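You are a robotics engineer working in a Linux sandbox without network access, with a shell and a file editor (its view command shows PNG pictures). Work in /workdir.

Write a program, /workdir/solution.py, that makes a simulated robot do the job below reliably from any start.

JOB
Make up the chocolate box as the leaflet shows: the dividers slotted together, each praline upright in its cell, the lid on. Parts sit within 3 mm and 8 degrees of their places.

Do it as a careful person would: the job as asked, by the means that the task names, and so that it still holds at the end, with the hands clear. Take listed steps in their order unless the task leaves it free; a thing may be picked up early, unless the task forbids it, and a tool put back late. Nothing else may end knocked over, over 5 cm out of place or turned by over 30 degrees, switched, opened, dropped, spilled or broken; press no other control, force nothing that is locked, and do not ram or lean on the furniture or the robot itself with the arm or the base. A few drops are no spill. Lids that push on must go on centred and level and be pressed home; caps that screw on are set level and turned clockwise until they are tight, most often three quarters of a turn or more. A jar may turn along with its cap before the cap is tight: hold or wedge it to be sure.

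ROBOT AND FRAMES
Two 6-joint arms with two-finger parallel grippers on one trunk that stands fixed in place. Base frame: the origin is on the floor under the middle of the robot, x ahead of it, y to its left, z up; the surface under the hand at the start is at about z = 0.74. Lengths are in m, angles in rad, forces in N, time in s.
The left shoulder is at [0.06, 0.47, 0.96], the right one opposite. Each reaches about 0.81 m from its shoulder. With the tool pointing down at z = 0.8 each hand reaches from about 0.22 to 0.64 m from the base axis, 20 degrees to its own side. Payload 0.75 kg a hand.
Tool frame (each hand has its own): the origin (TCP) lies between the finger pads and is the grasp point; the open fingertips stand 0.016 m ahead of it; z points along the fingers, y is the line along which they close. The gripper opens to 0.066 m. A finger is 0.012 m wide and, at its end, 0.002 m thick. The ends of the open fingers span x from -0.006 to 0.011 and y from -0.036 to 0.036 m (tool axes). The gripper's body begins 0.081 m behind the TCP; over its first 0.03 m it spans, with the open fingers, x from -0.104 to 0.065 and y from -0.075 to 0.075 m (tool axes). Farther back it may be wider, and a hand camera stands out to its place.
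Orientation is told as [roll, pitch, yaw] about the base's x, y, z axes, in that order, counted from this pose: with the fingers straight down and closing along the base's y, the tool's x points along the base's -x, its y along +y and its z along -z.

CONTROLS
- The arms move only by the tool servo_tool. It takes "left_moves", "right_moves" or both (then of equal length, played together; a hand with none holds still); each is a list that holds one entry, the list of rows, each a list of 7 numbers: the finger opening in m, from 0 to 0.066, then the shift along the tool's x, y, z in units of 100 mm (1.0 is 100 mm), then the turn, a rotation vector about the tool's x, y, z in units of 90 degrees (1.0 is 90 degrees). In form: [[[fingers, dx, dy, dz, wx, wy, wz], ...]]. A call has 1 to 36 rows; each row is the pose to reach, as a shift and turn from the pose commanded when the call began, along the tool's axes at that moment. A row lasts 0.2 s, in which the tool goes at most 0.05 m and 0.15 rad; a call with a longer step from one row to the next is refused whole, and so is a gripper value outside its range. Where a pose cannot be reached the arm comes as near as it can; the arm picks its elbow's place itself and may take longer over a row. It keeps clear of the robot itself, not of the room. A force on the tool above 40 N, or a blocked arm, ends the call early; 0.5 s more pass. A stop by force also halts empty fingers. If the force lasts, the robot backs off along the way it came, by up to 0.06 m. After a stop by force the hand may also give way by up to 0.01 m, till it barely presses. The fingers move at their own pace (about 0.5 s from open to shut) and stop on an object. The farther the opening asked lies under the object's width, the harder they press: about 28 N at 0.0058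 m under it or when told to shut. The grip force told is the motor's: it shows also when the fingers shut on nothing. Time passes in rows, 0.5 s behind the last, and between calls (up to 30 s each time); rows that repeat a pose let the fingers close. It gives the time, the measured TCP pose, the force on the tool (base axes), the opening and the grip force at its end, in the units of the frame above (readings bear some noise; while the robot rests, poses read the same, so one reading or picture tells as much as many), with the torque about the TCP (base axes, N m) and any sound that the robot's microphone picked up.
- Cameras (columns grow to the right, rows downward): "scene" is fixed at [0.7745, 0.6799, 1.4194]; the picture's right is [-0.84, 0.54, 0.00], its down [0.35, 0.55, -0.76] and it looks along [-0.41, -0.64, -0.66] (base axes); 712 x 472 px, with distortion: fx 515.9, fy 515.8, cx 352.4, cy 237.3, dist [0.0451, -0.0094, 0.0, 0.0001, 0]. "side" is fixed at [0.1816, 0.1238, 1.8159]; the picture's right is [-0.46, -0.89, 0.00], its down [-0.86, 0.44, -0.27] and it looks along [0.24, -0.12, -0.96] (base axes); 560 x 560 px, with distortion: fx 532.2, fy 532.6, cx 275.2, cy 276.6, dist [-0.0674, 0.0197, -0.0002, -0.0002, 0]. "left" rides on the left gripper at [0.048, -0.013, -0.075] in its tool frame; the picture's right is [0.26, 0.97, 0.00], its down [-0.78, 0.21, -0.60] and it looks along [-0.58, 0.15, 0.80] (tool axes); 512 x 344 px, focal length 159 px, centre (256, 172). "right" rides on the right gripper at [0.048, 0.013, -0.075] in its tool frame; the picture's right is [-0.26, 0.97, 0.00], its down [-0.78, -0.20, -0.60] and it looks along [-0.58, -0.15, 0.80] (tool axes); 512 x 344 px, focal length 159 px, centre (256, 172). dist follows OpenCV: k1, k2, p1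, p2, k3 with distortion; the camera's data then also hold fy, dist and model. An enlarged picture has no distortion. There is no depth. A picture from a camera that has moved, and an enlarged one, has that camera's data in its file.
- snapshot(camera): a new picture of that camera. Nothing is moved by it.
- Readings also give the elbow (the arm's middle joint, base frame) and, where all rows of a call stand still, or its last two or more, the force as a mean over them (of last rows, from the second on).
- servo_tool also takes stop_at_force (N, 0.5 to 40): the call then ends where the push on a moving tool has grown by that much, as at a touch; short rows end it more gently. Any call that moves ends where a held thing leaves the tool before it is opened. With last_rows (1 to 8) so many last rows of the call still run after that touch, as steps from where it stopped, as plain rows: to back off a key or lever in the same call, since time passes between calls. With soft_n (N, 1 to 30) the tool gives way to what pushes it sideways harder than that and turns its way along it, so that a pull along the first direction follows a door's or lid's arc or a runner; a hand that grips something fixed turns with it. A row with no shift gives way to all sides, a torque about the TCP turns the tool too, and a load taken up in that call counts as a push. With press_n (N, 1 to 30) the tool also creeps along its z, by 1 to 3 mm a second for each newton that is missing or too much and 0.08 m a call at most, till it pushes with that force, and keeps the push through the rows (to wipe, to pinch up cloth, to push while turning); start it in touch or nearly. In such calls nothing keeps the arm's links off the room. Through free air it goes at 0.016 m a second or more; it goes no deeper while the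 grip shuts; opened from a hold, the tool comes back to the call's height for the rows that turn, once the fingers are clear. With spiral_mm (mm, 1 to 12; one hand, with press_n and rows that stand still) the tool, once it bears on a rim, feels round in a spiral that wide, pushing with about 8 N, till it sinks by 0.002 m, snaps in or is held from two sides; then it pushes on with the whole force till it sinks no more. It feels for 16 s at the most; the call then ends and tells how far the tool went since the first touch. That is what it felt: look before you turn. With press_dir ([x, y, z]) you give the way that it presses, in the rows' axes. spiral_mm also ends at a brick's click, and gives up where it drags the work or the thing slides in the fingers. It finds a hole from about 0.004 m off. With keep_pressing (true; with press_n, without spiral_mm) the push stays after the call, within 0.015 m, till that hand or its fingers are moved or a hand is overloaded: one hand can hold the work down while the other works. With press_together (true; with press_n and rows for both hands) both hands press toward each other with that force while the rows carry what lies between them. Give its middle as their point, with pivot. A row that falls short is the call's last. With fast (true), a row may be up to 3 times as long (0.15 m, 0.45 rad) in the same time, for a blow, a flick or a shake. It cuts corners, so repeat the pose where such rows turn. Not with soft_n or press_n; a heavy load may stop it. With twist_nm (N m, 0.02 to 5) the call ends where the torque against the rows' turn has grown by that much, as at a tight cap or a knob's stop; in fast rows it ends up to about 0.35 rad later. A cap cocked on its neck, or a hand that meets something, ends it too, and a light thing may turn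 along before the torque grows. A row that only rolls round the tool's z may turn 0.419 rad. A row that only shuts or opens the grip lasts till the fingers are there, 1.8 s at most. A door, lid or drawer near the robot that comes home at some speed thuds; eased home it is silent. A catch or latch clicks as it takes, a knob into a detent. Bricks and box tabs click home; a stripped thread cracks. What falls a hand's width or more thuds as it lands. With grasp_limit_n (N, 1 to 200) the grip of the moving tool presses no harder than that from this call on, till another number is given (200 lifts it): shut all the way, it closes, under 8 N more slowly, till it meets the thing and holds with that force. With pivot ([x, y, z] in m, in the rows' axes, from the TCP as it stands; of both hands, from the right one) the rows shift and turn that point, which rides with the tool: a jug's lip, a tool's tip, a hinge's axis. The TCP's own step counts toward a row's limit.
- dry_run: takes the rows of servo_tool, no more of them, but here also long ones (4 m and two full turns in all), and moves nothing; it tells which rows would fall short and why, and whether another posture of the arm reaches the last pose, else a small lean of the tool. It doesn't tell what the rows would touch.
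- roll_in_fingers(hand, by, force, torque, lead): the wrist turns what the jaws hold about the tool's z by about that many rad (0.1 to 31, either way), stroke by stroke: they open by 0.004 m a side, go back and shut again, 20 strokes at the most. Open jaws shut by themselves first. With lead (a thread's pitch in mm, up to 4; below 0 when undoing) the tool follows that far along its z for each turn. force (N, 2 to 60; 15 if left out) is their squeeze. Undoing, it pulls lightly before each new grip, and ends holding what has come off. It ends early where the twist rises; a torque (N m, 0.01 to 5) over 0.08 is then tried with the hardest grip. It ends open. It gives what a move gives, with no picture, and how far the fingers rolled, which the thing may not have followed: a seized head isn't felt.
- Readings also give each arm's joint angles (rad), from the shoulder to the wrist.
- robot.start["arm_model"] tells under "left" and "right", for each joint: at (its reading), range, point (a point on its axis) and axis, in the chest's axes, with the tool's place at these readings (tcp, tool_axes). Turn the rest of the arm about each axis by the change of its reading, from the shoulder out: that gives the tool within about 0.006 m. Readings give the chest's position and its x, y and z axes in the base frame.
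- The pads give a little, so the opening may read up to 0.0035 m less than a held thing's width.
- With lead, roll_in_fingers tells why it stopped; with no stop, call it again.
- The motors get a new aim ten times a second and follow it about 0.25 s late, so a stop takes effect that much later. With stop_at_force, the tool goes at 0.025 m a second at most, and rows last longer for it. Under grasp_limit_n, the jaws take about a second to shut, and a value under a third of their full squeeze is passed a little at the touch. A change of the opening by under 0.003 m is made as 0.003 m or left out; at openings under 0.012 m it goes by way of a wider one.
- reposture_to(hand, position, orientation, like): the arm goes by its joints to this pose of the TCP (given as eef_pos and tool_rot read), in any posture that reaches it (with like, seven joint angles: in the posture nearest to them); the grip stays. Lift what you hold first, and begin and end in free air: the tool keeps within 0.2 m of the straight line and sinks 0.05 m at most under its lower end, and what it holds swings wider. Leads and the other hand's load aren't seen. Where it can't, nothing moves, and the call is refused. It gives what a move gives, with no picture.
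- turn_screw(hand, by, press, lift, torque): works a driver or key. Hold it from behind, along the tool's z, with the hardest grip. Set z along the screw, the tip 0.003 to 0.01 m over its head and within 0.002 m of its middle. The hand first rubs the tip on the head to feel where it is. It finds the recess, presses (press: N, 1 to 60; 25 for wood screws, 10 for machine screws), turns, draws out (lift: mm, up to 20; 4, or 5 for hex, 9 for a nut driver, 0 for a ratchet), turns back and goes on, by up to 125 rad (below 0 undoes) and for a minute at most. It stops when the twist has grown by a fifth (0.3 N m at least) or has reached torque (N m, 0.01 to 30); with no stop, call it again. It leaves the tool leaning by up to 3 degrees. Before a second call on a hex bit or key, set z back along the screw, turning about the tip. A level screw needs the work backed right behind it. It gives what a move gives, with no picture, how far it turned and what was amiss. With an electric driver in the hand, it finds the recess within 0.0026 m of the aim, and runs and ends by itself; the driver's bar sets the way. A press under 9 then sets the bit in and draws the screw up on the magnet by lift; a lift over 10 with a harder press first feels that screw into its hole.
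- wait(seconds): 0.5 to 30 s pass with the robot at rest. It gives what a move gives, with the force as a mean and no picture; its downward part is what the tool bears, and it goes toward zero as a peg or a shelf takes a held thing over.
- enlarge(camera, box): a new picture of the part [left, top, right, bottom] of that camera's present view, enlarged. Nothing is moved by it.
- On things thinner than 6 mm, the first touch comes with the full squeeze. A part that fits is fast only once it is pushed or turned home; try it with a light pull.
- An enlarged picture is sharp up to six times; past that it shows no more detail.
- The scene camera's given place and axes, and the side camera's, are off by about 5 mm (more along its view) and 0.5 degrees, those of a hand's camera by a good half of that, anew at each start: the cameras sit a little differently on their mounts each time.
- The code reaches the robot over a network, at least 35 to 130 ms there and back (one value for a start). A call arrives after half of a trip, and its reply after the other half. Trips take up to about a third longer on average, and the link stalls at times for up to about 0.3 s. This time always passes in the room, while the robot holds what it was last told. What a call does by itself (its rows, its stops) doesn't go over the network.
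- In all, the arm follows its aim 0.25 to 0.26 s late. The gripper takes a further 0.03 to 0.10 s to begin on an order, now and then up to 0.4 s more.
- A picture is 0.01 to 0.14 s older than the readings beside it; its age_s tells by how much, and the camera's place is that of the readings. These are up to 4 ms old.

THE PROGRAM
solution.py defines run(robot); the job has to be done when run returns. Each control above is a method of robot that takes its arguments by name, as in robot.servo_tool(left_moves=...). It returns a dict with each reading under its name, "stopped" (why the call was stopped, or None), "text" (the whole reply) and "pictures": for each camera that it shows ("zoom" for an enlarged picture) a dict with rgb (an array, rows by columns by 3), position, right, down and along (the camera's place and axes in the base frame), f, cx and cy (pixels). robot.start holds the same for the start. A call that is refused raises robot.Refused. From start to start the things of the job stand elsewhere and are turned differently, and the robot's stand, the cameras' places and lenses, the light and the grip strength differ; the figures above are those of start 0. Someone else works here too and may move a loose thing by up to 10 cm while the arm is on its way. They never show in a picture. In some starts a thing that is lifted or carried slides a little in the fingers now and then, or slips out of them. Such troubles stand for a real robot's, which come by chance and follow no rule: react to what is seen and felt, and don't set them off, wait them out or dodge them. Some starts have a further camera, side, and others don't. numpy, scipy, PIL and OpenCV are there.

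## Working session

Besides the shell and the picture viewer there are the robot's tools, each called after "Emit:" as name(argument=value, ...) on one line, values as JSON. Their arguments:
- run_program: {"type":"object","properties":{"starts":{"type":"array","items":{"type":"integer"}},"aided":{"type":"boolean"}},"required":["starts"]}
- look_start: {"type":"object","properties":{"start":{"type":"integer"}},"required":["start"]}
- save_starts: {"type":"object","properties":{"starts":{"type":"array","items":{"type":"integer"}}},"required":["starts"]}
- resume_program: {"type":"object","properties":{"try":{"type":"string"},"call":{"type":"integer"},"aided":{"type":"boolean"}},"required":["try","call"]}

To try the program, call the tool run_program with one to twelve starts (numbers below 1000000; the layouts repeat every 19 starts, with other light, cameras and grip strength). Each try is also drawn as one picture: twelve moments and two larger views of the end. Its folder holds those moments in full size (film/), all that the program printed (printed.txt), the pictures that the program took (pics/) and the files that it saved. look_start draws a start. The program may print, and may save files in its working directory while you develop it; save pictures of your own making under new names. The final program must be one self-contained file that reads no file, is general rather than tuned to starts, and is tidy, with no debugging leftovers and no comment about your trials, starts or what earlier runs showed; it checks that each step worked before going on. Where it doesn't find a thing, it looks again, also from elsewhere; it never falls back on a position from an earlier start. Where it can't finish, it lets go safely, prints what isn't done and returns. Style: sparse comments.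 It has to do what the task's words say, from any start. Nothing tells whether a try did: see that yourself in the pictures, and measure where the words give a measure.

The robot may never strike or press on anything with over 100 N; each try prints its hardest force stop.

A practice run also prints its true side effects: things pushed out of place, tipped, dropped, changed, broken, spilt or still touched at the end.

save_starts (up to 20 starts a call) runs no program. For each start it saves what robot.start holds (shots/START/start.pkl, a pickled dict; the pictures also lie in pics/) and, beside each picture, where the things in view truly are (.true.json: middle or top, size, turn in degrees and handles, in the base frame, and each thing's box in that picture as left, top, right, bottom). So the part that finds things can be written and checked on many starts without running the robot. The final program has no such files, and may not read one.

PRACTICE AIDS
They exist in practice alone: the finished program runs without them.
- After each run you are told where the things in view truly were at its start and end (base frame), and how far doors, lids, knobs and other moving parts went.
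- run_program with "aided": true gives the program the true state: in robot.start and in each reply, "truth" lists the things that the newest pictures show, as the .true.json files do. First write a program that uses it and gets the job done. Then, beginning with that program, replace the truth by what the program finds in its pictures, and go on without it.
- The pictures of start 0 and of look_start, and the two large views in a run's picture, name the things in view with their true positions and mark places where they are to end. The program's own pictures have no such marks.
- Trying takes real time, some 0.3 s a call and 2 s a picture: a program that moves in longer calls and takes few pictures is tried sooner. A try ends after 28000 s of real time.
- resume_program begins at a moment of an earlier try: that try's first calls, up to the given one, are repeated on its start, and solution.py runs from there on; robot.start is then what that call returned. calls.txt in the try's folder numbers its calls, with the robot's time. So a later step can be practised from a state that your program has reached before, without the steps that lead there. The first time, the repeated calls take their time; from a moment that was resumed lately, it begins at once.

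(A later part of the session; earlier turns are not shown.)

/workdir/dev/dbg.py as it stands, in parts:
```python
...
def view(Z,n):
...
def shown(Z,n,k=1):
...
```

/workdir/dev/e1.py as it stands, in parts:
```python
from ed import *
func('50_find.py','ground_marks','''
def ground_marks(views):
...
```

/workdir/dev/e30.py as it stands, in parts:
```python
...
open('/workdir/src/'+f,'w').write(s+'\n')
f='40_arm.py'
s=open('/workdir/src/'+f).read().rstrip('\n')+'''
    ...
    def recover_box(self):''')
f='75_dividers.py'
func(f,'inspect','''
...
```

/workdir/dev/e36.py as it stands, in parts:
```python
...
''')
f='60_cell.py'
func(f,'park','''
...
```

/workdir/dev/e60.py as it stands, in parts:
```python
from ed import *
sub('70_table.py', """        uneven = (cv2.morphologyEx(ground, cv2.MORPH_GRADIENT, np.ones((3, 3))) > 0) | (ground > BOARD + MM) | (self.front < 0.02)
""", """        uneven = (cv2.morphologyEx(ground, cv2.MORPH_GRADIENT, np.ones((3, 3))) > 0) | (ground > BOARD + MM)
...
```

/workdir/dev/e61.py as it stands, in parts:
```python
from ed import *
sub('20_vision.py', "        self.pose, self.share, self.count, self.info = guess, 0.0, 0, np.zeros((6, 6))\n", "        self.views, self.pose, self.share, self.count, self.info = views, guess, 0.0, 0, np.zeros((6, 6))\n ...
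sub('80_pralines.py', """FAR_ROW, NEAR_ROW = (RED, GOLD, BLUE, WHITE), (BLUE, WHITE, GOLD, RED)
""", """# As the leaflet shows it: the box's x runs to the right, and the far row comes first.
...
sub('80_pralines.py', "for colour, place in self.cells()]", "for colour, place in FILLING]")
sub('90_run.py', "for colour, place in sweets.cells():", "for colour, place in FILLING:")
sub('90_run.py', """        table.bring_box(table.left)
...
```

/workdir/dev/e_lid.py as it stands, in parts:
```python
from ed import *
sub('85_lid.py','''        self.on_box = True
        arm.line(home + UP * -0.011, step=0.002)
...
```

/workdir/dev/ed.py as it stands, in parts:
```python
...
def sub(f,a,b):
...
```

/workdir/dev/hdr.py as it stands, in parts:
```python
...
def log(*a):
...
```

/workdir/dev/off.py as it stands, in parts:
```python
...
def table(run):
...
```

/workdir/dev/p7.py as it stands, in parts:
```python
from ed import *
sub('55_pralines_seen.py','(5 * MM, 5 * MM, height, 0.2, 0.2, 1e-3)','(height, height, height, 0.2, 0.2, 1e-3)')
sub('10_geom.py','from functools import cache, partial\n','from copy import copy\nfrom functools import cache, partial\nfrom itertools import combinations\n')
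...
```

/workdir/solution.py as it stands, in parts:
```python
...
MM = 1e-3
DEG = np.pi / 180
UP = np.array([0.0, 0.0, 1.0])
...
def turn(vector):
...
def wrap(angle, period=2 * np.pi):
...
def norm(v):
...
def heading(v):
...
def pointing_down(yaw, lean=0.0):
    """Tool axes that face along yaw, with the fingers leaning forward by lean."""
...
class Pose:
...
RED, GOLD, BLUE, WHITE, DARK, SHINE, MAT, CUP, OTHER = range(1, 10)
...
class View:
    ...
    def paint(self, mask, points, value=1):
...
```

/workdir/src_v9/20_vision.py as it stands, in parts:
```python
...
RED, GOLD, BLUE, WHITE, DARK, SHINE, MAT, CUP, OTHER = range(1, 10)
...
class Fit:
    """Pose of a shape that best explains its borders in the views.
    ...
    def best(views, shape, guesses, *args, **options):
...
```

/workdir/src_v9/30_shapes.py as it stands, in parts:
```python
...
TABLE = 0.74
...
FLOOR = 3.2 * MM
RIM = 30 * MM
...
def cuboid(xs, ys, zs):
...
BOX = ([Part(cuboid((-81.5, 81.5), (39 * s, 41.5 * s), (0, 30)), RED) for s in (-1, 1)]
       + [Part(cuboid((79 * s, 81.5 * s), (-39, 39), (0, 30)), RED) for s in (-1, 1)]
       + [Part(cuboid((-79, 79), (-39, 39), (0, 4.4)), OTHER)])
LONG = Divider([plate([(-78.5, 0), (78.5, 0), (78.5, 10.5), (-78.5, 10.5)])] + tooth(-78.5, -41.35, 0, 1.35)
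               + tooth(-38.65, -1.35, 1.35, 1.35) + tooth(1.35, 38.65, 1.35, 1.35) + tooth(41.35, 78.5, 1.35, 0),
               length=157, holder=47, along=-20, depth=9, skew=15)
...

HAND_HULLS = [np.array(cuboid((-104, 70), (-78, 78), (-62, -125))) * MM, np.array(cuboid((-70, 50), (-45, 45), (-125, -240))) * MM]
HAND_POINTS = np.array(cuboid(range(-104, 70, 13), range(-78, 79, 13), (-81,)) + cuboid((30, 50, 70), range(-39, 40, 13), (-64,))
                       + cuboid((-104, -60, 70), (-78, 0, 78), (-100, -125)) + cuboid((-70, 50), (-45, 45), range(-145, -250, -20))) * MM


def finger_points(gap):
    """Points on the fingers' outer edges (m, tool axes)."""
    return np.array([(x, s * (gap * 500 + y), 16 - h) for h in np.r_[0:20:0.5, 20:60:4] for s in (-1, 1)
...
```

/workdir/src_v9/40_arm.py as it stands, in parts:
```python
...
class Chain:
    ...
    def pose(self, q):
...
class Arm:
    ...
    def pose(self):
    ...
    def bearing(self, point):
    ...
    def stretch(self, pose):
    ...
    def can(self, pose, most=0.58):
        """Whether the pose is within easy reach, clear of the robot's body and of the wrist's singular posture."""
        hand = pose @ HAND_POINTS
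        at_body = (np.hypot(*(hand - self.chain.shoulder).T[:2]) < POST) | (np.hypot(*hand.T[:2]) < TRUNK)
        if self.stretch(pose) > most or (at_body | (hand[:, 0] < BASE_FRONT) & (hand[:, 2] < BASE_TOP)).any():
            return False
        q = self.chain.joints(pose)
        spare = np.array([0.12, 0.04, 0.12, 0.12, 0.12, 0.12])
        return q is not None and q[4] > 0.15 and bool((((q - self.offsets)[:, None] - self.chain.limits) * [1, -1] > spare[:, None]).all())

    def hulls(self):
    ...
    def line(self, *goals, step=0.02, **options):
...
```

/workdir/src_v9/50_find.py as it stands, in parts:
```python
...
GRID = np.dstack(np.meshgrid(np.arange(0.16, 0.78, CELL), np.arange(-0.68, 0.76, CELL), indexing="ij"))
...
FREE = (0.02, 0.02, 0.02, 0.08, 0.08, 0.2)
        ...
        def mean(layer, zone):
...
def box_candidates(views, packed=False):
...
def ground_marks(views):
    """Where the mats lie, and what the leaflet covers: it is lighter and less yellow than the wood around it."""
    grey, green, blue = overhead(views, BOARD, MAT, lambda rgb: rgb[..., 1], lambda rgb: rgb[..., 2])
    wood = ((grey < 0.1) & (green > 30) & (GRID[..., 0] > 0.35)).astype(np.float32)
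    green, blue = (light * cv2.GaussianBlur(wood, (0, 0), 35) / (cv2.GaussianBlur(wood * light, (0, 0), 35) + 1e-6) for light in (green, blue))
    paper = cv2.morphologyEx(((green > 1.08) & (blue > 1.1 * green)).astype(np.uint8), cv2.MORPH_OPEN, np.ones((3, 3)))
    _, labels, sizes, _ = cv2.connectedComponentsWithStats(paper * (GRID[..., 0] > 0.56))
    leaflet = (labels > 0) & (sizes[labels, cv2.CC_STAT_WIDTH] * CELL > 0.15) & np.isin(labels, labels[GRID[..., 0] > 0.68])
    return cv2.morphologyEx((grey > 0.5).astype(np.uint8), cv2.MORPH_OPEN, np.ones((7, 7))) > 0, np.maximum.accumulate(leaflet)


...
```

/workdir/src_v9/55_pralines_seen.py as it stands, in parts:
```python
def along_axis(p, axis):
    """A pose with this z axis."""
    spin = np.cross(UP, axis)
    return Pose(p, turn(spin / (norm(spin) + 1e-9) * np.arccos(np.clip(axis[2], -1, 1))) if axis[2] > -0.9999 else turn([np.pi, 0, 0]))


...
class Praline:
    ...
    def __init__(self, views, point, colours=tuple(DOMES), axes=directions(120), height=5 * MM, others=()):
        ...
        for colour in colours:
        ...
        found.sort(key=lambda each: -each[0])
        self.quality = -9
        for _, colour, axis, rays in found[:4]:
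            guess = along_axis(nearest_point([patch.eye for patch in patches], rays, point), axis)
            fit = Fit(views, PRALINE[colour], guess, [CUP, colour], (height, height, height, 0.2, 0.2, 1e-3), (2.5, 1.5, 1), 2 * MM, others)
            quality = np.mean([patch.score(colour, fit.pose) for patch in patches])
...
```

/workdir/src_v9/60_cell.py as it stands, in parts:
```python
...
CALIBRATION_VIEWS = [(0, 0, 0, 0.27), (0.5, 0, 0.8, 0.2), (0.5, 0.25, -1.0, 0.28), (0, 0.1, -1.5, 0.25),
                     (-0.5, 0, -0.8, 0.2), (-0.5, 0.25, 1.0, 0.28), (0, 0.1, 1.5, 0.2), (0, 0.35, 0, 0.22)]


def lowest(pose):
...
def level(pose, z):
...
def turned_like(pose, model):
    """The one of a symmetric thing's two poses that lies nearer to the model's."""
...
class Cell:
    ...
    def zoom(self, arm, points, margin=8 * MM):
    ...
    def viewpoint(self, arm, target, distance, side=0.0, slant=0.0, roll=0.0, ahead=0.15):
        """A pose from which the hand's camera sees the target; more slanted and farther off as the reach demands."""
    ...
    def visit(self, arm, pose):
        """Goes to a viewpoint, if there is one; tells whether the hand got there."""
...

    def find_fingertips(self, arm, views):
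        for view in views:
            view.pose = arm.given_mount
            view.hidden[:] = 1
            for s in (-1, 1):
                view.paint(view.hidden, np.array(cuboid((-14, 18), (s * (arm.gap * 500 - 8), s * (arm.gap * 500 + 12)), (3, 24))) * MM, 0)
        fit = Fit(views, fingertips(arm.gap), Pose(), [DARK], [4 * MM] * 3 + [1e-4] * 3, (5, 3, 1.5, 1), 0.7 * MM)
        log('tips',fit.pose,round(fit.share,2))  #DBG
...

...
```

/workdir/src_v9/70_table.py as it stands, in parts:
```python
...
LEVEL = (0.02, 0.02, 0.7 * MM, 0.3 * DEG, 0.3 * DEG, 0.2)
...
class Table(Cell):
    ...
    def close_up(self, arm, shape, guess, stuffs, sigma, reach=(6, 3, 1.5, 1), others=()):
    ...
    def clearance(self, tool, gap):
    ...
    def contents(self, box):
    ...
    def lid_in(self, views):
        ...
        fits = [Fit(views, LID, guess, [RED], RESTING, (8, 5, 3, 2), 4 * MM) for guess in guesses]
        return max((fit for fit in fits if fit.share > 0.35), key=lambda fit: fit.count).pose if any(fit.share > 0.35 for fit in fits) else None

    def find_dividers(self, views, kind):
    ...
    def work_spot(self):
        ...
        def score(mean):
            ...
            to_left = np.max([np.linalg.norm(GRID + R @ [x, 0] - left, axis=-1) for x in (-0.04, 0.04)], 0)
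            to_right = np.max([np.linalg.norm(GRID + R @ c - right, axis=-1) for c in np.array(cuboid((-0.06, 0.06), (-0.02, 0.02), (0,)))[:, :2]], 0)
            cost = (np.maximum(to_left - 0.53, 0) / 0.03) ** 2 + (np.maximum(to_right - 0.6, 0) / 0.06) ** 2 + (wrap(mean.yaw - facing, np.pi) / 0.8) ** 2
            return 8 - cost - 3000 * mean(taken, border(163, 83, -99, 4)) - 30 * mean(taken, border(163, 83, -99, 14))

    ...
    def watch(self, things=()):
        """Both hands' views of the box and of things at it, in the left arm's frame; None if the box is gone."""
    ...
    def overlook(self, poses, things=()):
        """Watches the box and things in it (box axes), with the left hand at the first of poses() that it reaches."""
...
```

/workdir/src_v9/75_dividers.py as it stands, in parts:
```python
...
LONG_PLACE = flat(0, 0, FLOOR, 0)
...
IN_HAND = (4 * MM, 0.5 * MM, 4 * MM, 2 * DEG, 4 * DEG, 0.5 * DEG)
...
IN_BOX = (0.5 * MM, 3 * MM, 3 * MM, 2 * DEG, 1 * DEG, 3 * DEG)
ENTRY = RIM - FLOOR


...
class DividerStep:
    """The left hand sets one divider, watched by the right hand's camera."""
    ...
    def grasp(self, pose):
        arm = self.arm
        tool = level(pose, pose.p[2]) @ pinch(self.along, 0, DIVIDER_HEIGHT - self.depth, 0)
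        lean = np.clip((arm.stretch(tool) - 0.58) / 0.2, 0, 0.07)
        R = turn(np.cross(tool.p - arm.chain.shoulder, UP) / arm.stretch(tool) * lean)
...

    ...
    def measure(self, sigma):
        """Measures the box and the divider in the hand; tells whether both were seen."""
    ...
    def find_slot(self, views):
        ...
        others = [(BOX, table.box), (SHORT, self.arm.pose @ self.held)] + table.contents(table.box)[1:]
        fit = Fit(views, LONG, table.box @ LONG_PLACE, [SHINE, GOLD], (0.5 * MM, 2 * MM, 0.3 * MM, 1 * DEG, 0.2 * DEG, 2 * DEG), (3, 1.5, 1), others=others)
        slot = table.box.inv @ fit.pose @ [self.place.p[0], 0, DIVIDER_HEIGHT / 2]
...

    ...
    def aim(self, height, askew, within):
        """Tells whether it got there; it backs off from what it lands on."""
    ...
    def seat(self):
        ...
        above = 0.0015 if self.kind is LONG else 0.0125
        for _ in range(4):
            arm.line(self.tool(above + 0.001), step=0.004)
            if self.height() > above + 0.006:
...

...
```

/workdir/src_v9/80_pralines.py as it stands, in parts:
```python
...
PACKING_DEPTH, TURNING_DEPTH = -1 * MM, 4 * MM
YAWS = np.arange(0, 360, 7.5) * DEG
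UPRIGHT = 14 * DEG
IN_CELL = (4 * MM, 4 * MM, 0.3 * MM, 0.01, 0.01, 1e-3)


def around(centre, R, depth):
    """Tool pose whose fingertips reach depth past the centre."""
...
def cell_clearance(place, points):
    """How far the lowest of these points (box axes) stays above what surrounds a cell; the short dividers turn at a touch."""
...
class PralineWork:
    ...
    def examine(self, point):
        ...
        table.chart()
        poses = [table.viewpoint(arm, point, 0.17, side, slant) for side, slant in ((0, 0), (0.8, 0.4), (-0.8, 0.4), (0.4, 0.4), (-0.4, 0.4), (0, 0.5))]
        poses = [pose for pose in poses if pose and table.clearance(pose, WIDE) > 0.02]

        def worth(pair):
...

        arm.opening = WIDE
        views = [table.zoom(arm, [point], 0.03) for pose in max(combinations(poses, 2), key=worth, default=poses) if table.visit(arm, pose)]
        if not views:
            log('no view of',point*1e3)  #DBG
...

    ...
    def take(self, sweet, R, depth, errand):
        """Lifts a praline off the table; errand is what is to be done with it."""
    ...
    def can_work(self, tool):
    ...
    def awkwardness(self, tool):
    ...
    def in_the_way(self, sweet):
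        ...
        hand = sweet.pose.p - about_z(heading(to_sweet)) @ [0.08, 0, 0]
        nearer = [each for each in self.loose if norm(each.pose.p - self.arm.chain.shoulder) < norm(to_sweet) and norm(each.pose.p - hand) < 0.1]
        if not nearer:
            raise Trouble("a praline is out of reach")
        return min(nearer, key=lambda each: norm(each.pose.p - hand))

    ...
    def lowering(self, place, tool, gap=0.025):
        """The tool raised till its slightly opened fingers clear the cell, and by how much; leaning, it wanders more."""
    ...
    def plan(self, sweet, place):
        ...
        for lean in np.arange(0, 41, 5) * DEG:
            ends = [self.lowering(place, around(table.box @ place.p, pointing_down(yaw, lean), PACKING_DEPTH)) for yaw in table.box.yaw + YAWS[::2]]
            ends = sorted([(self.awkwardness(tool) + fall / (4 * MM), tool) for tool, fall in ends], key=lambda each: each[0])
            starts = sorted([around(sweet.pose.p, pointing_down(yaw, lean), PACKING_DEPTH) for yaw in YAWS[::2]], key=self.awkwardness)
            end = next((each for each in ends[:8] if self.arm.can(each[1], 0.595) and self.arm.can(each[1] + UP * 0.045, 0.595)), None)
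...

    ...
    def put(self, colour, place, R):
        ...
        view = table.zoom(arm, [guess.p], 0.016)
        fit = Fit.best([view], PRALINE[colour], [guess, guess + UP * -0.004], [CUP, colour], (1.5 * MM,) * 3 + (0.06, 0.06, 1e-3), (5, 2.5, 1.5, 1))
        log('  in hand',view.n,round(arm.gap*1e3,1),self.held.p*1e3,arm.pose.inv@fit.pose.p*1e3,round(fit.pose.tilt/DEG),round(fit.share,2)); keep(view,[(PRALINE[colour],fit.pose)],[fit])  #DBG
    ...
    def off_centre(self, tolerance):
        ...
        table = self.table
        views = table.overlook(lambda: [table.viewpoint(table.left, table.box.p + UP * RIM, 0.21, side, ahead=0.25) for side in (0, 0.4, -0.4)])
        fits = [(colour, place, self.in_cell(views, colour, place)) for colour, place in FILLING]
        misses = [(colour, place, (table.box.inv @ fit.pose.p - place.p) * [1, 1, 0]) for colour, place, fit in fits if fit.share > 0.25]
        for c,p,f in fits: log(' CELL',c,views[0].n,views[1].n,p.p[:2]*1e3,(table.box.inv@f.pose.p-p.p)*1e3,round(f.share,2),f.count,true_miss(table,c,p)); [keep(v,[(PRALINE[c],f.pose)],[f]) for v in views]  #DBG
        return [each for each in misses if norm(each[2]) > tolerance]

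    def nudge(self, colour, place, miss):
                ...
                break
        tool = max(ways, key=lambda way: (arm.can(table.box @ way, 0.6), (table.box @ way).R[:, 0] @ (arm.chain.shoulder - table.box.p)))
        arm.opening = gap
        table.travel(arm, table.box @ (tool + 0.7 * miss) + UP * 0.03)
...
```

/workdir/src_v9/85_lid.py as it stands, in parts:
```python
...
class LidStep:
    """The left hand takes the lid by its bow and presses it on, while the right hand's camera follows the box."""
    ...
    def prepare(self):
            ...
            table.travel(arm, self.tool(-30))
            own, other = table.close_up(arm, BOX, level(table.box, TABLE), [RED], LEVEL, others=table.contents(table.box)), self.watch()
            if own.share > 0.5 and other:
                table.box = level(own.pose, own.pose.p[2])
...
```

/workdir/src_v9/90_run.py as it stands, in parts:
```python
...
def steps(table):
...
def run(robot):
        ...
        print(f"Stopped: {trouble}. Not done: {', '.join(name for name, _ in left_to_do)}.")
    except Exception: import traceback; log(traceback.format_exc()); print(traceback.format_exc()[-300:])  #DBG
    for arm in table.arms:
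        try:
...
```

```bash
cd /workdir/dev && cat > e_tidy.py <<'EOF'
from ed import *
sub('30_shapes.py','''HAND_HULLS = [np.array(cuboid((-104, 70), (-78, 78), (-62, -125))) * MM, np.array(cuboid((-70, 50), (-45, 45), (-125, -240))) * MM]
HAND_POINTS = np.array(cuboid(range(-104, 70, 13), range(-78, 79, 13), (-81,)) + cuboid((30, 50, 70), range(-39, 40, 13), (-64,))
                       + cuboid((-104, -60, 70), (-78, 0, 78), (-100, -125)) + cuboid((-70, 50), (-45, 45), range(-145, -250, -20))) * MM
''','''HAND_HULLS = [np.array(cuboid((-104, 70), (-78, 78), (-62, -125))) * MM,
              np.array(cuboid((-70, 50), (-45, 45), (-125, -240))) * MM]
HAND_POINTS = np.array(cuboid(range(-104, 70, 13), range(-78, 79, 13), (-81,))
                       + cuboid((30, 50, 70), range(-39, 40, 13), (-64,))
                       + cuboid((-104, -60, 70), (-78, 0, 78), (-100, -125))
                       + cuboid((-70, 50), (-45, 45), range(-145, -250, -20))) * MM
''')
sub('40_arm.py','''        spare = np.array([0.12, 0.04, 0.12, 0.12, 0.12, 0.12])
        return q is not None and q[4] > 0.15 and bool((((q - self.offsets)[:, None] - self.chain.limits) * [1, -1] > spare[:, None]).all())
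''','''        if q is None or q[4] <= 0.15:
            return False
        to_limits = ((q - self.offsets)[:, None] - self.chain.limits) * [1, -1]
        return bool((to_limits.min(1) > [0.12, 0.04, 0.12, 0.12, 0.12, 0.12]).all())
''')
sub('50_find.py','''    green, blue = (light * cv2.GaussianBlur(wood, (0, 0), 35) / (cv2.GaussianBlur(wood * light, (0, 0), 35) + 1e-6) for light in (green, blue))
''','''    blur = partial(cv2.GaussianBlur, ksize=(0, 0), sigmaX=35)
    green, blue = (light * blur(wood) / (blur(wood * light) + 1e-6) for light in (green, blue))
''')
sub('55_pralines_seen.py','''        self.quality = -9
''','''        self.quality, sigma = -9, (height, height, height, 0.2, 0.2, 1e-3)
''')
sub('55_pralines_seen.py','''[CUP, colour], (height, height, height, 0.2, 0.2, 1e-3), (2.5, 1.5, 1), 2 * MM, others)''','''[CUP, colour], sigma, (2.5, 1.5, 1), 2 * MM, others)''')
sub('60_cell.py','''            for s in (-1, 1):
                view.paint(view.hidden, np.array(cuboid((-14, 18), (s * (arm.gap * 500 - 8), s * (arm.gap * 500 + 12)), (3, 24))) * MM, 0)
''','''            for s in (-1, 1):
                view.paint(view.hidden, tip * [1, s, 1], 0)
''')
sub('60_cell.py','''    def find_fingertips(self, arm, views):
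''','''    def find_fingertips(self, arm, views):
        tip = np.array(cuboid((-14, 18), (-8, 12), (3, 24))) * MM + [0, arm.gap / 2, 0]
''')
sub('70_table.py','''        return max((fit for fit in fits if fit.share > 0.35), key=lambda fit: fit.count).pose if any(fit.share > 0.35 for fit in fits) else None
''','''        fits = [fit for fit in fits if fit.share > 0.35]
        return max(fits, key=lambda fit: fit.count).pose if fits else None
''')
sub('70_table.py','''            to_right = np.max([np.linalg.norm(GRID + R @ c - right, axis=-1) for c in np.array(cuboid((-0.06, 0.06), (-0.02, 0.02), (0,)))[:, :2]], 0)
            cost = (np.maximum(to_left - 0.53, 0) / 0.03) ** 2 + (np.maximum(to_right - 0.6, 0) / 0.06) ** 2 + (wrap(mean.yaw - facing, np.pi) / 0.8) ** 2
''','''            to_right = np.max([np.linalg.norm(GRID + R @ [x, y] - right, axis=-1)
                               for x in (-0.06, 0.06) for y in (-0.02, 0.02)], 0)
            cost = ((np.maximum(to_left - 0.53, 0) / 0.03) ** 2 + (np.maximum(to_right - 0.6, 0) / 0.06) ** 2
                    + (wrap(mean.yaw - facing, np.pi) / 0.8) ** 2)
''')
sub('75_dividers.py','''[SHINE, GOLD], (0.5 * MM, 2 * MM, 0.3 * MM, 1 * DEG, 0.2 * DEG, 2 * DEG), (3, 1.5, 1), others=others)''','''[SHINE, GOLD], ON_FLOOR, (3, 1.5, 1), others=others)''')
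sub('75_dividers.py','''ENTRY = RIM - FLOOR
''','''ON_FLOOR = (0.5 * MM, 2 * MM, 0.3 * MM, 1 * DEG, 0.2 * DEG, 2 * DEG)
ENTRY = RIM - FLOOR
''')
sub('75_dividers.py','''        for _ in range(4):
            arm.line(self.tool(above + 0.001), step=0.004)''','''        for _ in range(4):
            arm.line(self.tool(above + 0.001), step=0.004)''')
sub('80_pralines.py','''        poses = [table.viewpoint(arm, point, 0.17, side, slant) for side, slant in ((0, 0), (0.8, 0.4), (-0.8, 0.4), (0.4, 0.4), (-0.4, 0.4), (0, 0.5))]
''','''        poses = [table.viewpoint(arm, point, 0.17, side, slant)
                 for side, slant in ((0, 0), (0.8, 0.4), (-0.8, 0.4), (0.4, 0.4), (-0.4, 0.4), (0, 0.5))]
''')
sub('80_pralines.py','''        views = [table.zoom(arm, [point], 0.03) for pose in max(combinations(poses, 2), key=worth, default=poses) if table.visit(arm, pose)]
''','''        poses = max(combinations(poses, 2), key=worth, default=poses)
        views = [table.zoom(arm, [point], 0.03) for pose in poses if table.visit(arm, pose)]
''')
sub('80_pralines.py','''        arm = self.arm
        return (max(arm.stretch(tool) - 0.55, 0) / 0.025) ** 2 + 0.3 * wrap(heading(tool.R[:, 1]) - np.pi / 2 - arm.bearing(tool.p)) ** 2
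''','''        twist = wrap(heading(tool.R[:, 1]) - np.pi / 2 - self.arm.bearing(tool.p))
        return (max(self.arm.stretch(tool) - 0.55, 0) / 0.025) ** 2 + 0.3 * twist ** 2
''')
sub('80_pralines.py','''        nearer = [each for each in self.loose if norm(each.pose.p - self.arm.chain.shoulder) < norm(to_sweet) and norm(each.pose.p - hand) < 0.1]
''','''        nearer = [each for each in self.loose
                  if norm(each.pose.p - self.arm.chain.shoulder) < norm(to_sweet) and norm(each.pose.p - hand) < 0.1]
''')
sub('80_pralines.py','''            ends = [self.lowering(place, around(table.box @ place.p, pointing_down(yaw, lean), PACKING_DEPTH)) for yaw in table.box.yaw + YAWS[::2]]
''','''            ends = [self.lowering(place, around(table.box @ place.p, pointing_down(yaw, lean), PACKING_DEPTH))
                    for yaw in table.box.yaw + YAWS[::2]]
''')
sub('80_pralines.py','''[CUP, colour], (1.5 * MM,) * 3 + (0.06, 0.06, 1e-3), (5, 2.5, 1.5, 1))''','''[CUP, colour], IN_FINGERS, (5, 2.5, 1.5, 1))''')
sub('80_pralines.py','''IN_CELL = (4 * MM, 4 * MM, 0.3 * MM, 0.01, 0.01, 1e-3)
''','''IN_FINGERS = (1.5 * MM, 1.5 * MM, 1.5 * MM, 0.06, 0.06, 1e-3)
IN_CELL = (4 * MM, 4 * MM, 0.3 * MM, 0.01, 0.01, 1e-3)
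''')
sub('80_pralines.py','''        views = table.overlook(lambda: [table.viewpoint(table.left, table.box.p + UP * RIM, 0.21, side, ahead=0.25) for side in (0, 0.4, -0.4)])
''','''        views = table.overlook(lambda: [table.viewpoint(table.left, table.box.p + UP * RIM, 0.21, side, ahead=0.25)
                                        for side in (0, 0.4, -0.4)])
''')
sub('80_pralines.py','''        misses = [(colour, place, (table.box.inv @ fit.pose.p - place.p) * [1, 1, 0]) for colour, place, fit in fits if fit.share > 0.25]
''','''        misses = [(colour, place, (table.box.inv @ fit.pose.p - place.p) * [1, 1, 0])
                  for colour, place, fit in fits if fit.share > 0.25]
''')
sub('80_pralines.py','''        tool = max(ways, key=lambda way: (arm.can(table.box @ way, 0.6), (table.box @ way).R[:, 0] @ (arm.chain.shoulder - table.box.p)))
''','''        homeward = arm.chain.shoulder - table.box.p
        tool = max(ways, key=lambda way: (arm.can(table.box @ way, 0.6), (table.box @ way).R[:, 0] @ homeward))
''')
sub('85_lid.py','''            own, other = table.close_up(arm, BOX, level(table.box, TABLE), [RED], LEVEL, others=table.contents(table.box)), self.watch()
''','''            own = table.close_up(arm, BOX, level(table.box, TABLE), [RED], LEVEL, others=table.contents(table.box))
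            other = self.watch()
''')
EOF
python3 e_tidy.py && cd .. && python3 build.py final && awk 'length>120' solution.py | wc -l && awk 'length>125{print NR": "$0}' solution.py; grep -n "log(\|DBG\|keep(" solution.py
```

```text
2172 lines
49
286:         return max((Fit(views, shape, guess, *args, **options) for guess in guesses), key=lambda fit: fit.count * fit.share ** 2)
375:              cuboid((-19, 20), (4, 24), (-36,)) + cuboid((-23, 29), (4.5, 27), (-47, -58)) + cuboid((-23, 26), (4.5, 30), (-81,)))
563:             over = max(np.linalg.norm(steps[:, :3], axis=1).max() / shift, np.linalg.norm(steps[:, 3:], axis=1).max() / angle)
751:         return (mean(odd, lambda u, v: np.hypot(u, v) < 12) - 1.5 * mean(odd, lambda u, v: np.abs(np.hypot(u, v) - 21) < 2)) * clear
765:     return cv2.morphologyEx((grey > 0.5).astype(np.uint8), cv2.MORPH_OPEN, np.ones((7, 7))) > 0, np.maximum.accumulate(leaflet)
785:     return Pose(p, turn(spin / (norm(spin) + 1e-9) * np.arccos(np.clip(axis[2], -1, 1))) if axis[2] > -0.9999 else turn([np.pi, 0, 0]))
806:         ground = np.percentile(pale[shown & (np.hypot(*np.meshgrid(u, u)) * distance > 0.02)], 70) if shown.mean() > 0.5 else 9
812:         self.maps = {stuff: cv2.resize(((2 * like - 1) * shown).astype(np.float32), (self.SIDE,) * 2, interpolation=cv2.INTER_AREA)
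999:             guesses = [self.box] if len(sightings) > before else [c for c in box_candidates([view]) if norm(c.p - self.box.p) < 0.13]
1026:         scale = np.concatenate([[3 * DEG] * 6 + [arm.mount_guess[1]] * 3 + [0.3 * DEG] * 3 for arm in arms] + [[0.1, 0.1, 0.5]])
1043:             for x, y in ((0.3, 0.52), (0.5, 0.52), (0.54, 0.28), (0.4, 0.36), (0.26, 0.33), (0.27, 0.17), (0.34, 0.04), (0.52, 0.05)):
1300:             fit = max(fit, Fit.best([view], BOX, nearby, [RED], LEVEL, (8, 4, 2, 1), others=others), key=lambda each: each.count)
1518:         return (self.aim(ENTRY + 0.003, 1, (1.2, 1.2, 1.5)) and self.measure(IN_HAND) and self.aim(ENTRY + 0.003, 1, (1.2, 1.2, 1.5))
1596:            for y, row in ((0.02, (RED, GOLD, BLUE, WHITE)), (-0.02, (BLUE, WHITE, GOLD, RED))) for k, colour in enumerate(row)]
1611:     """How far the lowest of these points (box axes) stays above what surrounds a cell; the short dividers turn at a touch."""
1722:         return self.table.clearance(tool, 0.04) > 1.5 * MM and self.arm.can(tool, 0.59) and self.arm.can(tool + UP * 0.045, 0.59)
1746:                 return self.take(sweet, pointing_down(yaw, lean), TURNING_DEPTH, partial(self.set_down, sweet.colour, *spot(end)))
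1798:             ends = sorted([(self.awkwardness(tool) + fall / (4 * MM), tool) for tool, fall in ends], key=lambda each: each[0])
1799:             starts = sorted([around(sweet.pose.p, pointing_down(yaw, lean), PACKING_DEPTH) for yaw in YAWS[::2]], key=self.awkwardness)
1800:             end = next((each for each in ends[:8] if self.arm.can(each[1], 0.595) and self.arm.can(each[1] + UP * 0.045, 0.595)), None)
1931:             if min(cell_clearance(place, (tool + shift) @ finger_points(gap)) for tool in ways for shift in (0, 0.7 * miss)) > -MM:
1995:         """Holds the lid's corner next to the arm so many mm under the rim and out from the box, lower than the rest by tilt mm."""
2000:         return box @ Pose(corner + np.array([out * x, out * y, -depth]) * MM + UP * RIM, slant) @ Pose(-corner) @ self.held.inv
2040:         """Takes the lid the way round that it has to go on; beyond the wrist's range, the closing fingers turn it a little."""
2143:     return [("finding the box", table.calibrate), ("finding the parts", table.take_stock), ("finding the pralines", sweets.take_stock),
106:    log = np.log(rgb + 12.0)
742:    change = np.log((rgb + 12.0) / ground)
770:    colours = np.log(np.dstack(overhead(views, TABLE, *[lambda rgb, k=k: rgb[..., k] for k in range(3)])) + 12)
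```

```bash
cd /workdir/dev && cat > e_tidy2.py <<'EOF'
from ed import *
sub('20_vision.py','''        return max((Fit(views, shape, guess, *args, **options) for guess in guesses), key=lambda fit: fit.count * fit.share ** 2)
''','''        fits = [Fit(views, shape, guess, *args, **options) for guess in guesses]
        return max(fits, key=lambda fit: fit.count * fit.share ** 2)
''')
sub('30_shapes.py','''             cuboid((-19, 20), (4, 24), (-36,)) + cuboid((-23, 29), (4.5, 27), (-47, -58)) + cuboid((-23, 26), (4.5, 30), (-81,)))
''','''             cuboid((-19, 20), (4, 24), (-36,)) + cuboid((-23, 29), (4.5, 27), (-47, -58))
             + cuboid((-23, 26), (4.5, 30), (-81,)))
''')
sub('40_arm.py','''            over = max(np.linalg.norm(steps[:, :3], axis=1).max() / shift, np.linalg.norm(steps[:, 3:], axis=1).max() / angle)
            if over <= 1:
''','''            if (np.linalg.norm(steps.reshape(-1, 2, 3), axis=-1) <= [shift, angle]).all():
''')
sub('50_find.py','''        return (mean(odd, lambda u, v: np.hypot(u, v) < 12) - 1.5 * mean(odd, lambda u, v: np.abs(np.hypot(u, v) - 21) < 2)) * clear
''','''        disc, ring = mean(odd, lambda u, v: np.hypot(u, v) < 12), mean(odd, lambda u, v: np.abs(np.hypot(u, v) - 21) < 2)
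        return (disc - 1.5 * ring) * clear
''')
sub('50_find.py','''    return cv2.morphologyEx((grey > 0.5).astype(np.uint8), cv2.MORPH_OPEN, np.ones((7, 7))) > 0, np.maximum.accumulate(leaflet)
''','''    mats = cv2.morphologyEx((grey > 0.5).astype(np.uint8), cv2.MORPH_OPEN, np.ones((7, 7))) > 0
    return mats, np.maximum.accumulate(leaflet)
''')
sub('55_pralines_seen.py','''    spin = np.cross(UP, axis)
    return Pose(p, turn(spin / (norm(spin) + 1e-9) * np.arccos(np.clip(axis[2], -1, 1))) if axis[2] > -0.9999 else turn([np.pi, 0, 0]))
''','''    spin = np.cross(UP, axis) if axis[2] > -0.9999 else np.array([1.0, 0, 0])
    return Pose(p, turn(spin / (norm(spin) + 1e-9) * np.arccos(np.clip(axis[2], -1, 1))))
''')
sub('55_pralines_seen.py','''        ground = np.percentile(pale[shown & (np.hypot(*np.meshgrid(u, u)) * distance > 0.02)], 70) if shown.mean() > 0.5 else 9
''','''        outskirts = shown & (np.hypot(*np.meshgrid(u, u)) * distance > 0.02)
        ground = np.percentile(pale[outskirts], 70) if shown.mean() > 0.5 else 9
''')
sub('55_pralines_seen.py','''        self.maps = {stuff: cv2.resize(((2 * like - 1) * shown).astype(np.float32), (self.SIDE,) * 2, interpolation=cv2.INTER_AREA)
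                     for stuff, like in maps.items()}
''','''        shrink = partial(cv2.resize, dsize=(self.SIDE, self.SIDE), interpolation=cv2.INTER_AREA)
        self.maps = {stuff: shrink(((2 * like - 1) * shown).astype(np.float32)) for stuff, like in maps.items()}
''')
sub('60_cell.py','''            guesses = [self.box] if len(sightings) > before else [c for c in box_candidates([view]) if norm(c.p - self.box.p) < 0.13]
            fits = [Fit([view], BOX, turned_like(guess, self.box), [RED], FREE, (20, 12, 6, 3), 4 * MM) for guess in guesses]
''','''            guesses = [self.box] if len(sightings) > before else box_candidates([view])
            fits = [Fit([view], BOX, turned_like(guess, self.box), [RED], FREE, (20, 12, 6, 3), 4 * MM)
                    for guess in guesses if norm(guess.p - self.box.p) < 0.13]
''')
sub('60_cell.py','''        scale = np.concatenate([[3 * DEG] * 6 + [arm.mount_guess[1]] * 3 + [0.3 * DEG] * 3 for arm in arms] + [[0.1, 0.1, 0.5]])
''','''        scale = np.concatenate([[3 * DEG] * 6 + [arm.mount_guess[1]] * 3 + [0.3 * DEG] * 3 for arm in arms]
                               + [[0.1, 0.1, 0.5]])
''')
sub('60_cell.py','''            for x, y in ((0.3, 0.52), (0.5, 0.52), (0.54, 0.28), (0.4, 0.36), (0.26, 0.33), (0.27, 0.17), (0.34, 0.04), (0.52, 0.05)):
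''','''            for x, y in SURVEY_POINTS:
''')
sub('60_cell.py','''(0, 0.1, 1.5, 0.2), (0, 0.35, 0, 0.22)]
''','''(0, 0.1, 1.5, 0.2), (0, 0.35, 0, 0.22)]
SURVEY_POINTS = [(0.3, 0.52), (0.5, 0.52), (0.54, 0.28), (0.4, 0.36), (0.26, 0.33), (0.27, 0.17), (0.34, 0.04), (0.52, 0.05)]
''')
sub('70_table.py','''            fit = max(fit, Fit.best([view], BOX, nearby, [RED], LEVEL, (8, 4, 2, 1), others=others), key=lambda each: each.count)
''','''            other = Fit.best([view], BOX, nearby, [RED], LEVEL, (8, 4, 2, 1), others=others)
            fit = other if other.count > fit.count else fit
''')
sub('75_dividers.py','''        return (self.aim(ENTRY + 0.003, 1, (1.2, 1.2, 1.5)) and self.measure(IN_HAND) and self.aim(ENTRY + 0.003, 1, (1.2, 1.2, 1.5))
''','''        hover = partial(self.aim, ENTRY + 0.003, 1, (1.2, 1.2, 1.5))
        return (hover() and self.measure(IN_HAND) and hover()
''')
sub('80_pralines.py','''           for y, row in ((0.02, (RED, GOLD, BLUE, WHITE)), (-0.02, (BLUE, WHITE, GOLD, RED))) for k, colour in enumerate(row)]
''','''           for y, row in ((0.02, (RED, GOLD, BLUE, WHITE)), (-0.02, (BLUE, WHITE, GOLD, RED)))
           for k, colour in enumerate(row)]
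''')
sub('80_pralines.py','''    """How far the lowest of these points (box axes) stays above what surrounds a cell; the short dividers turn at a touch."""
''','''    """How far the lowest of these points (box axes) stays above what surrounds a cell."""
''')
sub('80_pralines.py','''        return self.table.clearance(tool, 0.04) > 1.5 * MM and self.arm.can(tool, 0.59) and self.arm.can(tool + UP * 0.045, 0.59)
''','''        return self.table.clearance(tool, 0.04) > 1.5 * MM and self.reaches(tool, 0.59)

    def reaches(self, tool, most):
        return self.arm.can(tool, most) and self.arm.can(tool + UP * 0.045, most)
''')
sub('80_pralines.py','''                return self.take(sweet, pointing_down(yaw, lean), TURNING_DEPTH, partial(self.set_down, sweet.colour, *spot(end)))
''','''                errand = partial(self.set_down, sweet.colour, *spot(end))
                return self.take(sweet, pointing_down(yaw, lean), TURNING_DEPTH, errand)
''')
sub('80_pralines.py','''            ends = sorted([(self.awkwardness(tool) + fall / (4 * MM), tool) for tool, fall in ends], key=lambda each: each[0])
            starts = sorted([around(sweet.pose.p, pointing_down(yaw, lean), PACKING_DEPTH) for yaw in YAWS[::2]], key=self.awkwardness)
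            end = next((each for each in ends[:8] if self.arm.can(each[1], 0.595) and self.arm.can(each[1] + UP * 0.045, 0.595)), None)
            start = next((tool for tool in starts[:14] if self.can_work(tool)), None)
''','''            ends = [(self.awkwardness(tool) + fall / (4 * MM), tool) for tool, fall in ends]
            ends.sort(key=lambda each: each[0])
            starts = [around(sweet.pose.p, pointing_down(yaw, lean), PACKING_DEPTH) for yaw in YAWS[::2]]
            starts.sort(key=self.awkwardness)
            end = next((each for each in ends[:8] if self.reaches(each[1], 0.595)), None)
            start = next((tool for tool in starts[:14] if self.can_work(tool)), None)
''')
sub('80_pralines.py','''            if min(cell_clearance(place, (tool + shift) @ finger_points(gap)) for tool in ways for shift in (0, 0.7 * miss)) > -MM:
''','''            points = np.vstack([(tool + shift) @ finger_points(gap) for tool in ways for shift in (0, 0.7 * miss)])
            if cell_clearance(place, points) > -MM:
''')
sub('85_lid.py','''        """Holds the lid's corner next to the arm so many mm under the rim and out from the box, lower than the rest by tilt mm."""
''','''        """Holds the lid's nearest corner depth mm under the rim, out mm off the box and tilt mm below the rest."""
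''')
sub('85_lid.py','''        return box @ Pose(corner + np.array([out * x, out * y, -depth]) * MM + UP * RIM, slant) @ Pose(-corner) @ self.held.inv
''','''        shift = np.array([out * x, out * y, -depth]) * MM + UP * RIM
        return box @ Pose(corner + shift, slant) @ Pose(-corner) @ self.held.inv
''')
sub('85_lid.py','''        """Takes the lid the way round that it has to go on; beyond the wrist's range, the closing fingers turn it a little."""
''','''        """Takes the lid the way round that it goes on; beyond the wrist's range, the closing fingers turn it a little."""
''')
sub('90_run.py','''    return [("finding the box", table.calibrate), ("finding the parts", table.take_stock), ("finding the pralines", sweets.take_stock),
            ("bringing the box within reach", set_out), ("the long divider", DividerStep(table, LONG, LONG_PLACE).run),
            *[(f"short divider {k + 1}", short.run) for k, short in enumerate(shorts)],
            ("the pralines", pralines), ("checking the filling", squaring), ("the lid", LidStep(table).run)]
''','''    return [("finding the box", table.calibrate),
            ("finding the parts", table.take_stock),
            ("finding the pralines", sweets.take_stock),
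            ("bringing the box within reach", set_out),
            ("the long divider", DividerStep(table, LONG, LONG_PLACE).run),
            *[(f"short divider {k + 1}", short.run) for k, short in enumerate(shorts)],
            ("the pralines", pralines),
            ("checking the filling", squaring),
            ("the lid", LidStep(table).run)]
''')
EOF
python3 e_tidy2.py && cd .. && python3 build.py final && awk 'length>125{print NR": "$0}' solution.py; diff <(cat src_v9/*.py) <(cat src/*.py) | grep -c '^>' ; tail -30 solution.py
```

```text
2195 lines
98
            *[(f"short divider {k + 1}", short.run) for k, short in enumerate(shorts)],
            ("the pralines", pralines),
            ("checking the filling", squaring),
            ("the lid", LidStep(table).run)]


def persist(step):
    for _ in range(2):
        try:
            return step()
        except Stopped:
            continue
    return step()


def run(robot):
    table = Table(robot)
    left_to_do = steps(table)
    try:
        while left_to_do:
            persist(left_to_do[0][1])
            left_to_do.pop(0)
        print("The chocolate box is made up.")
    except (Trouble, robot.Refused) as trouble:
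        print(f"Stopped: {trouble}. Not done: {', '.join(name for name, _ in left_to_do)}.")
    for arm in table.arms:
        try:
            persist(partial(table.let_go, arm))
        except (Trouble, robot.Refused) as trouble:
            print(f"The {arm.side} hand is not clear: {trouble}.")
```

```bash
cd /workdir/dev && cat > e_run.py <<'EOF'
from ed import *
sub('90_run.py','''    except (Trouble, robot.Refused) as trouble:
        import traceback''','''    except Exception as trouble:
        import traceback''')
sub('90_run.py','''    except Exception: import traceback; log(traceback.format_exc()); print(traceback.format_exc()[-300:])  #DBG
''','')
EOF
python3 e_run.py && cd .. && python3 build.py final && tail -18 solution.py
```

```text
2195 lines
    return step()


def run(robot):
    table = Table(robot)
    left_to_do = steps(table)
    try:
        while left_to_do:
            persist(left_to_do[0][1])
            left_to_do.pop(0)
        print("The chocolate box is made up.")
    except Exception as trouble:
        print(f"Stopped: {trouble}. Not done: {', '.join(name for name, _ in left_to_do)}.")
    for arm in table.arms:
        try:
            persist(partial(table.let_go, arm))
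        except (Trouble, robot.Refused) as trouble:
            print(f"The {arm.side} hand is not clear: {trouble}.")
```

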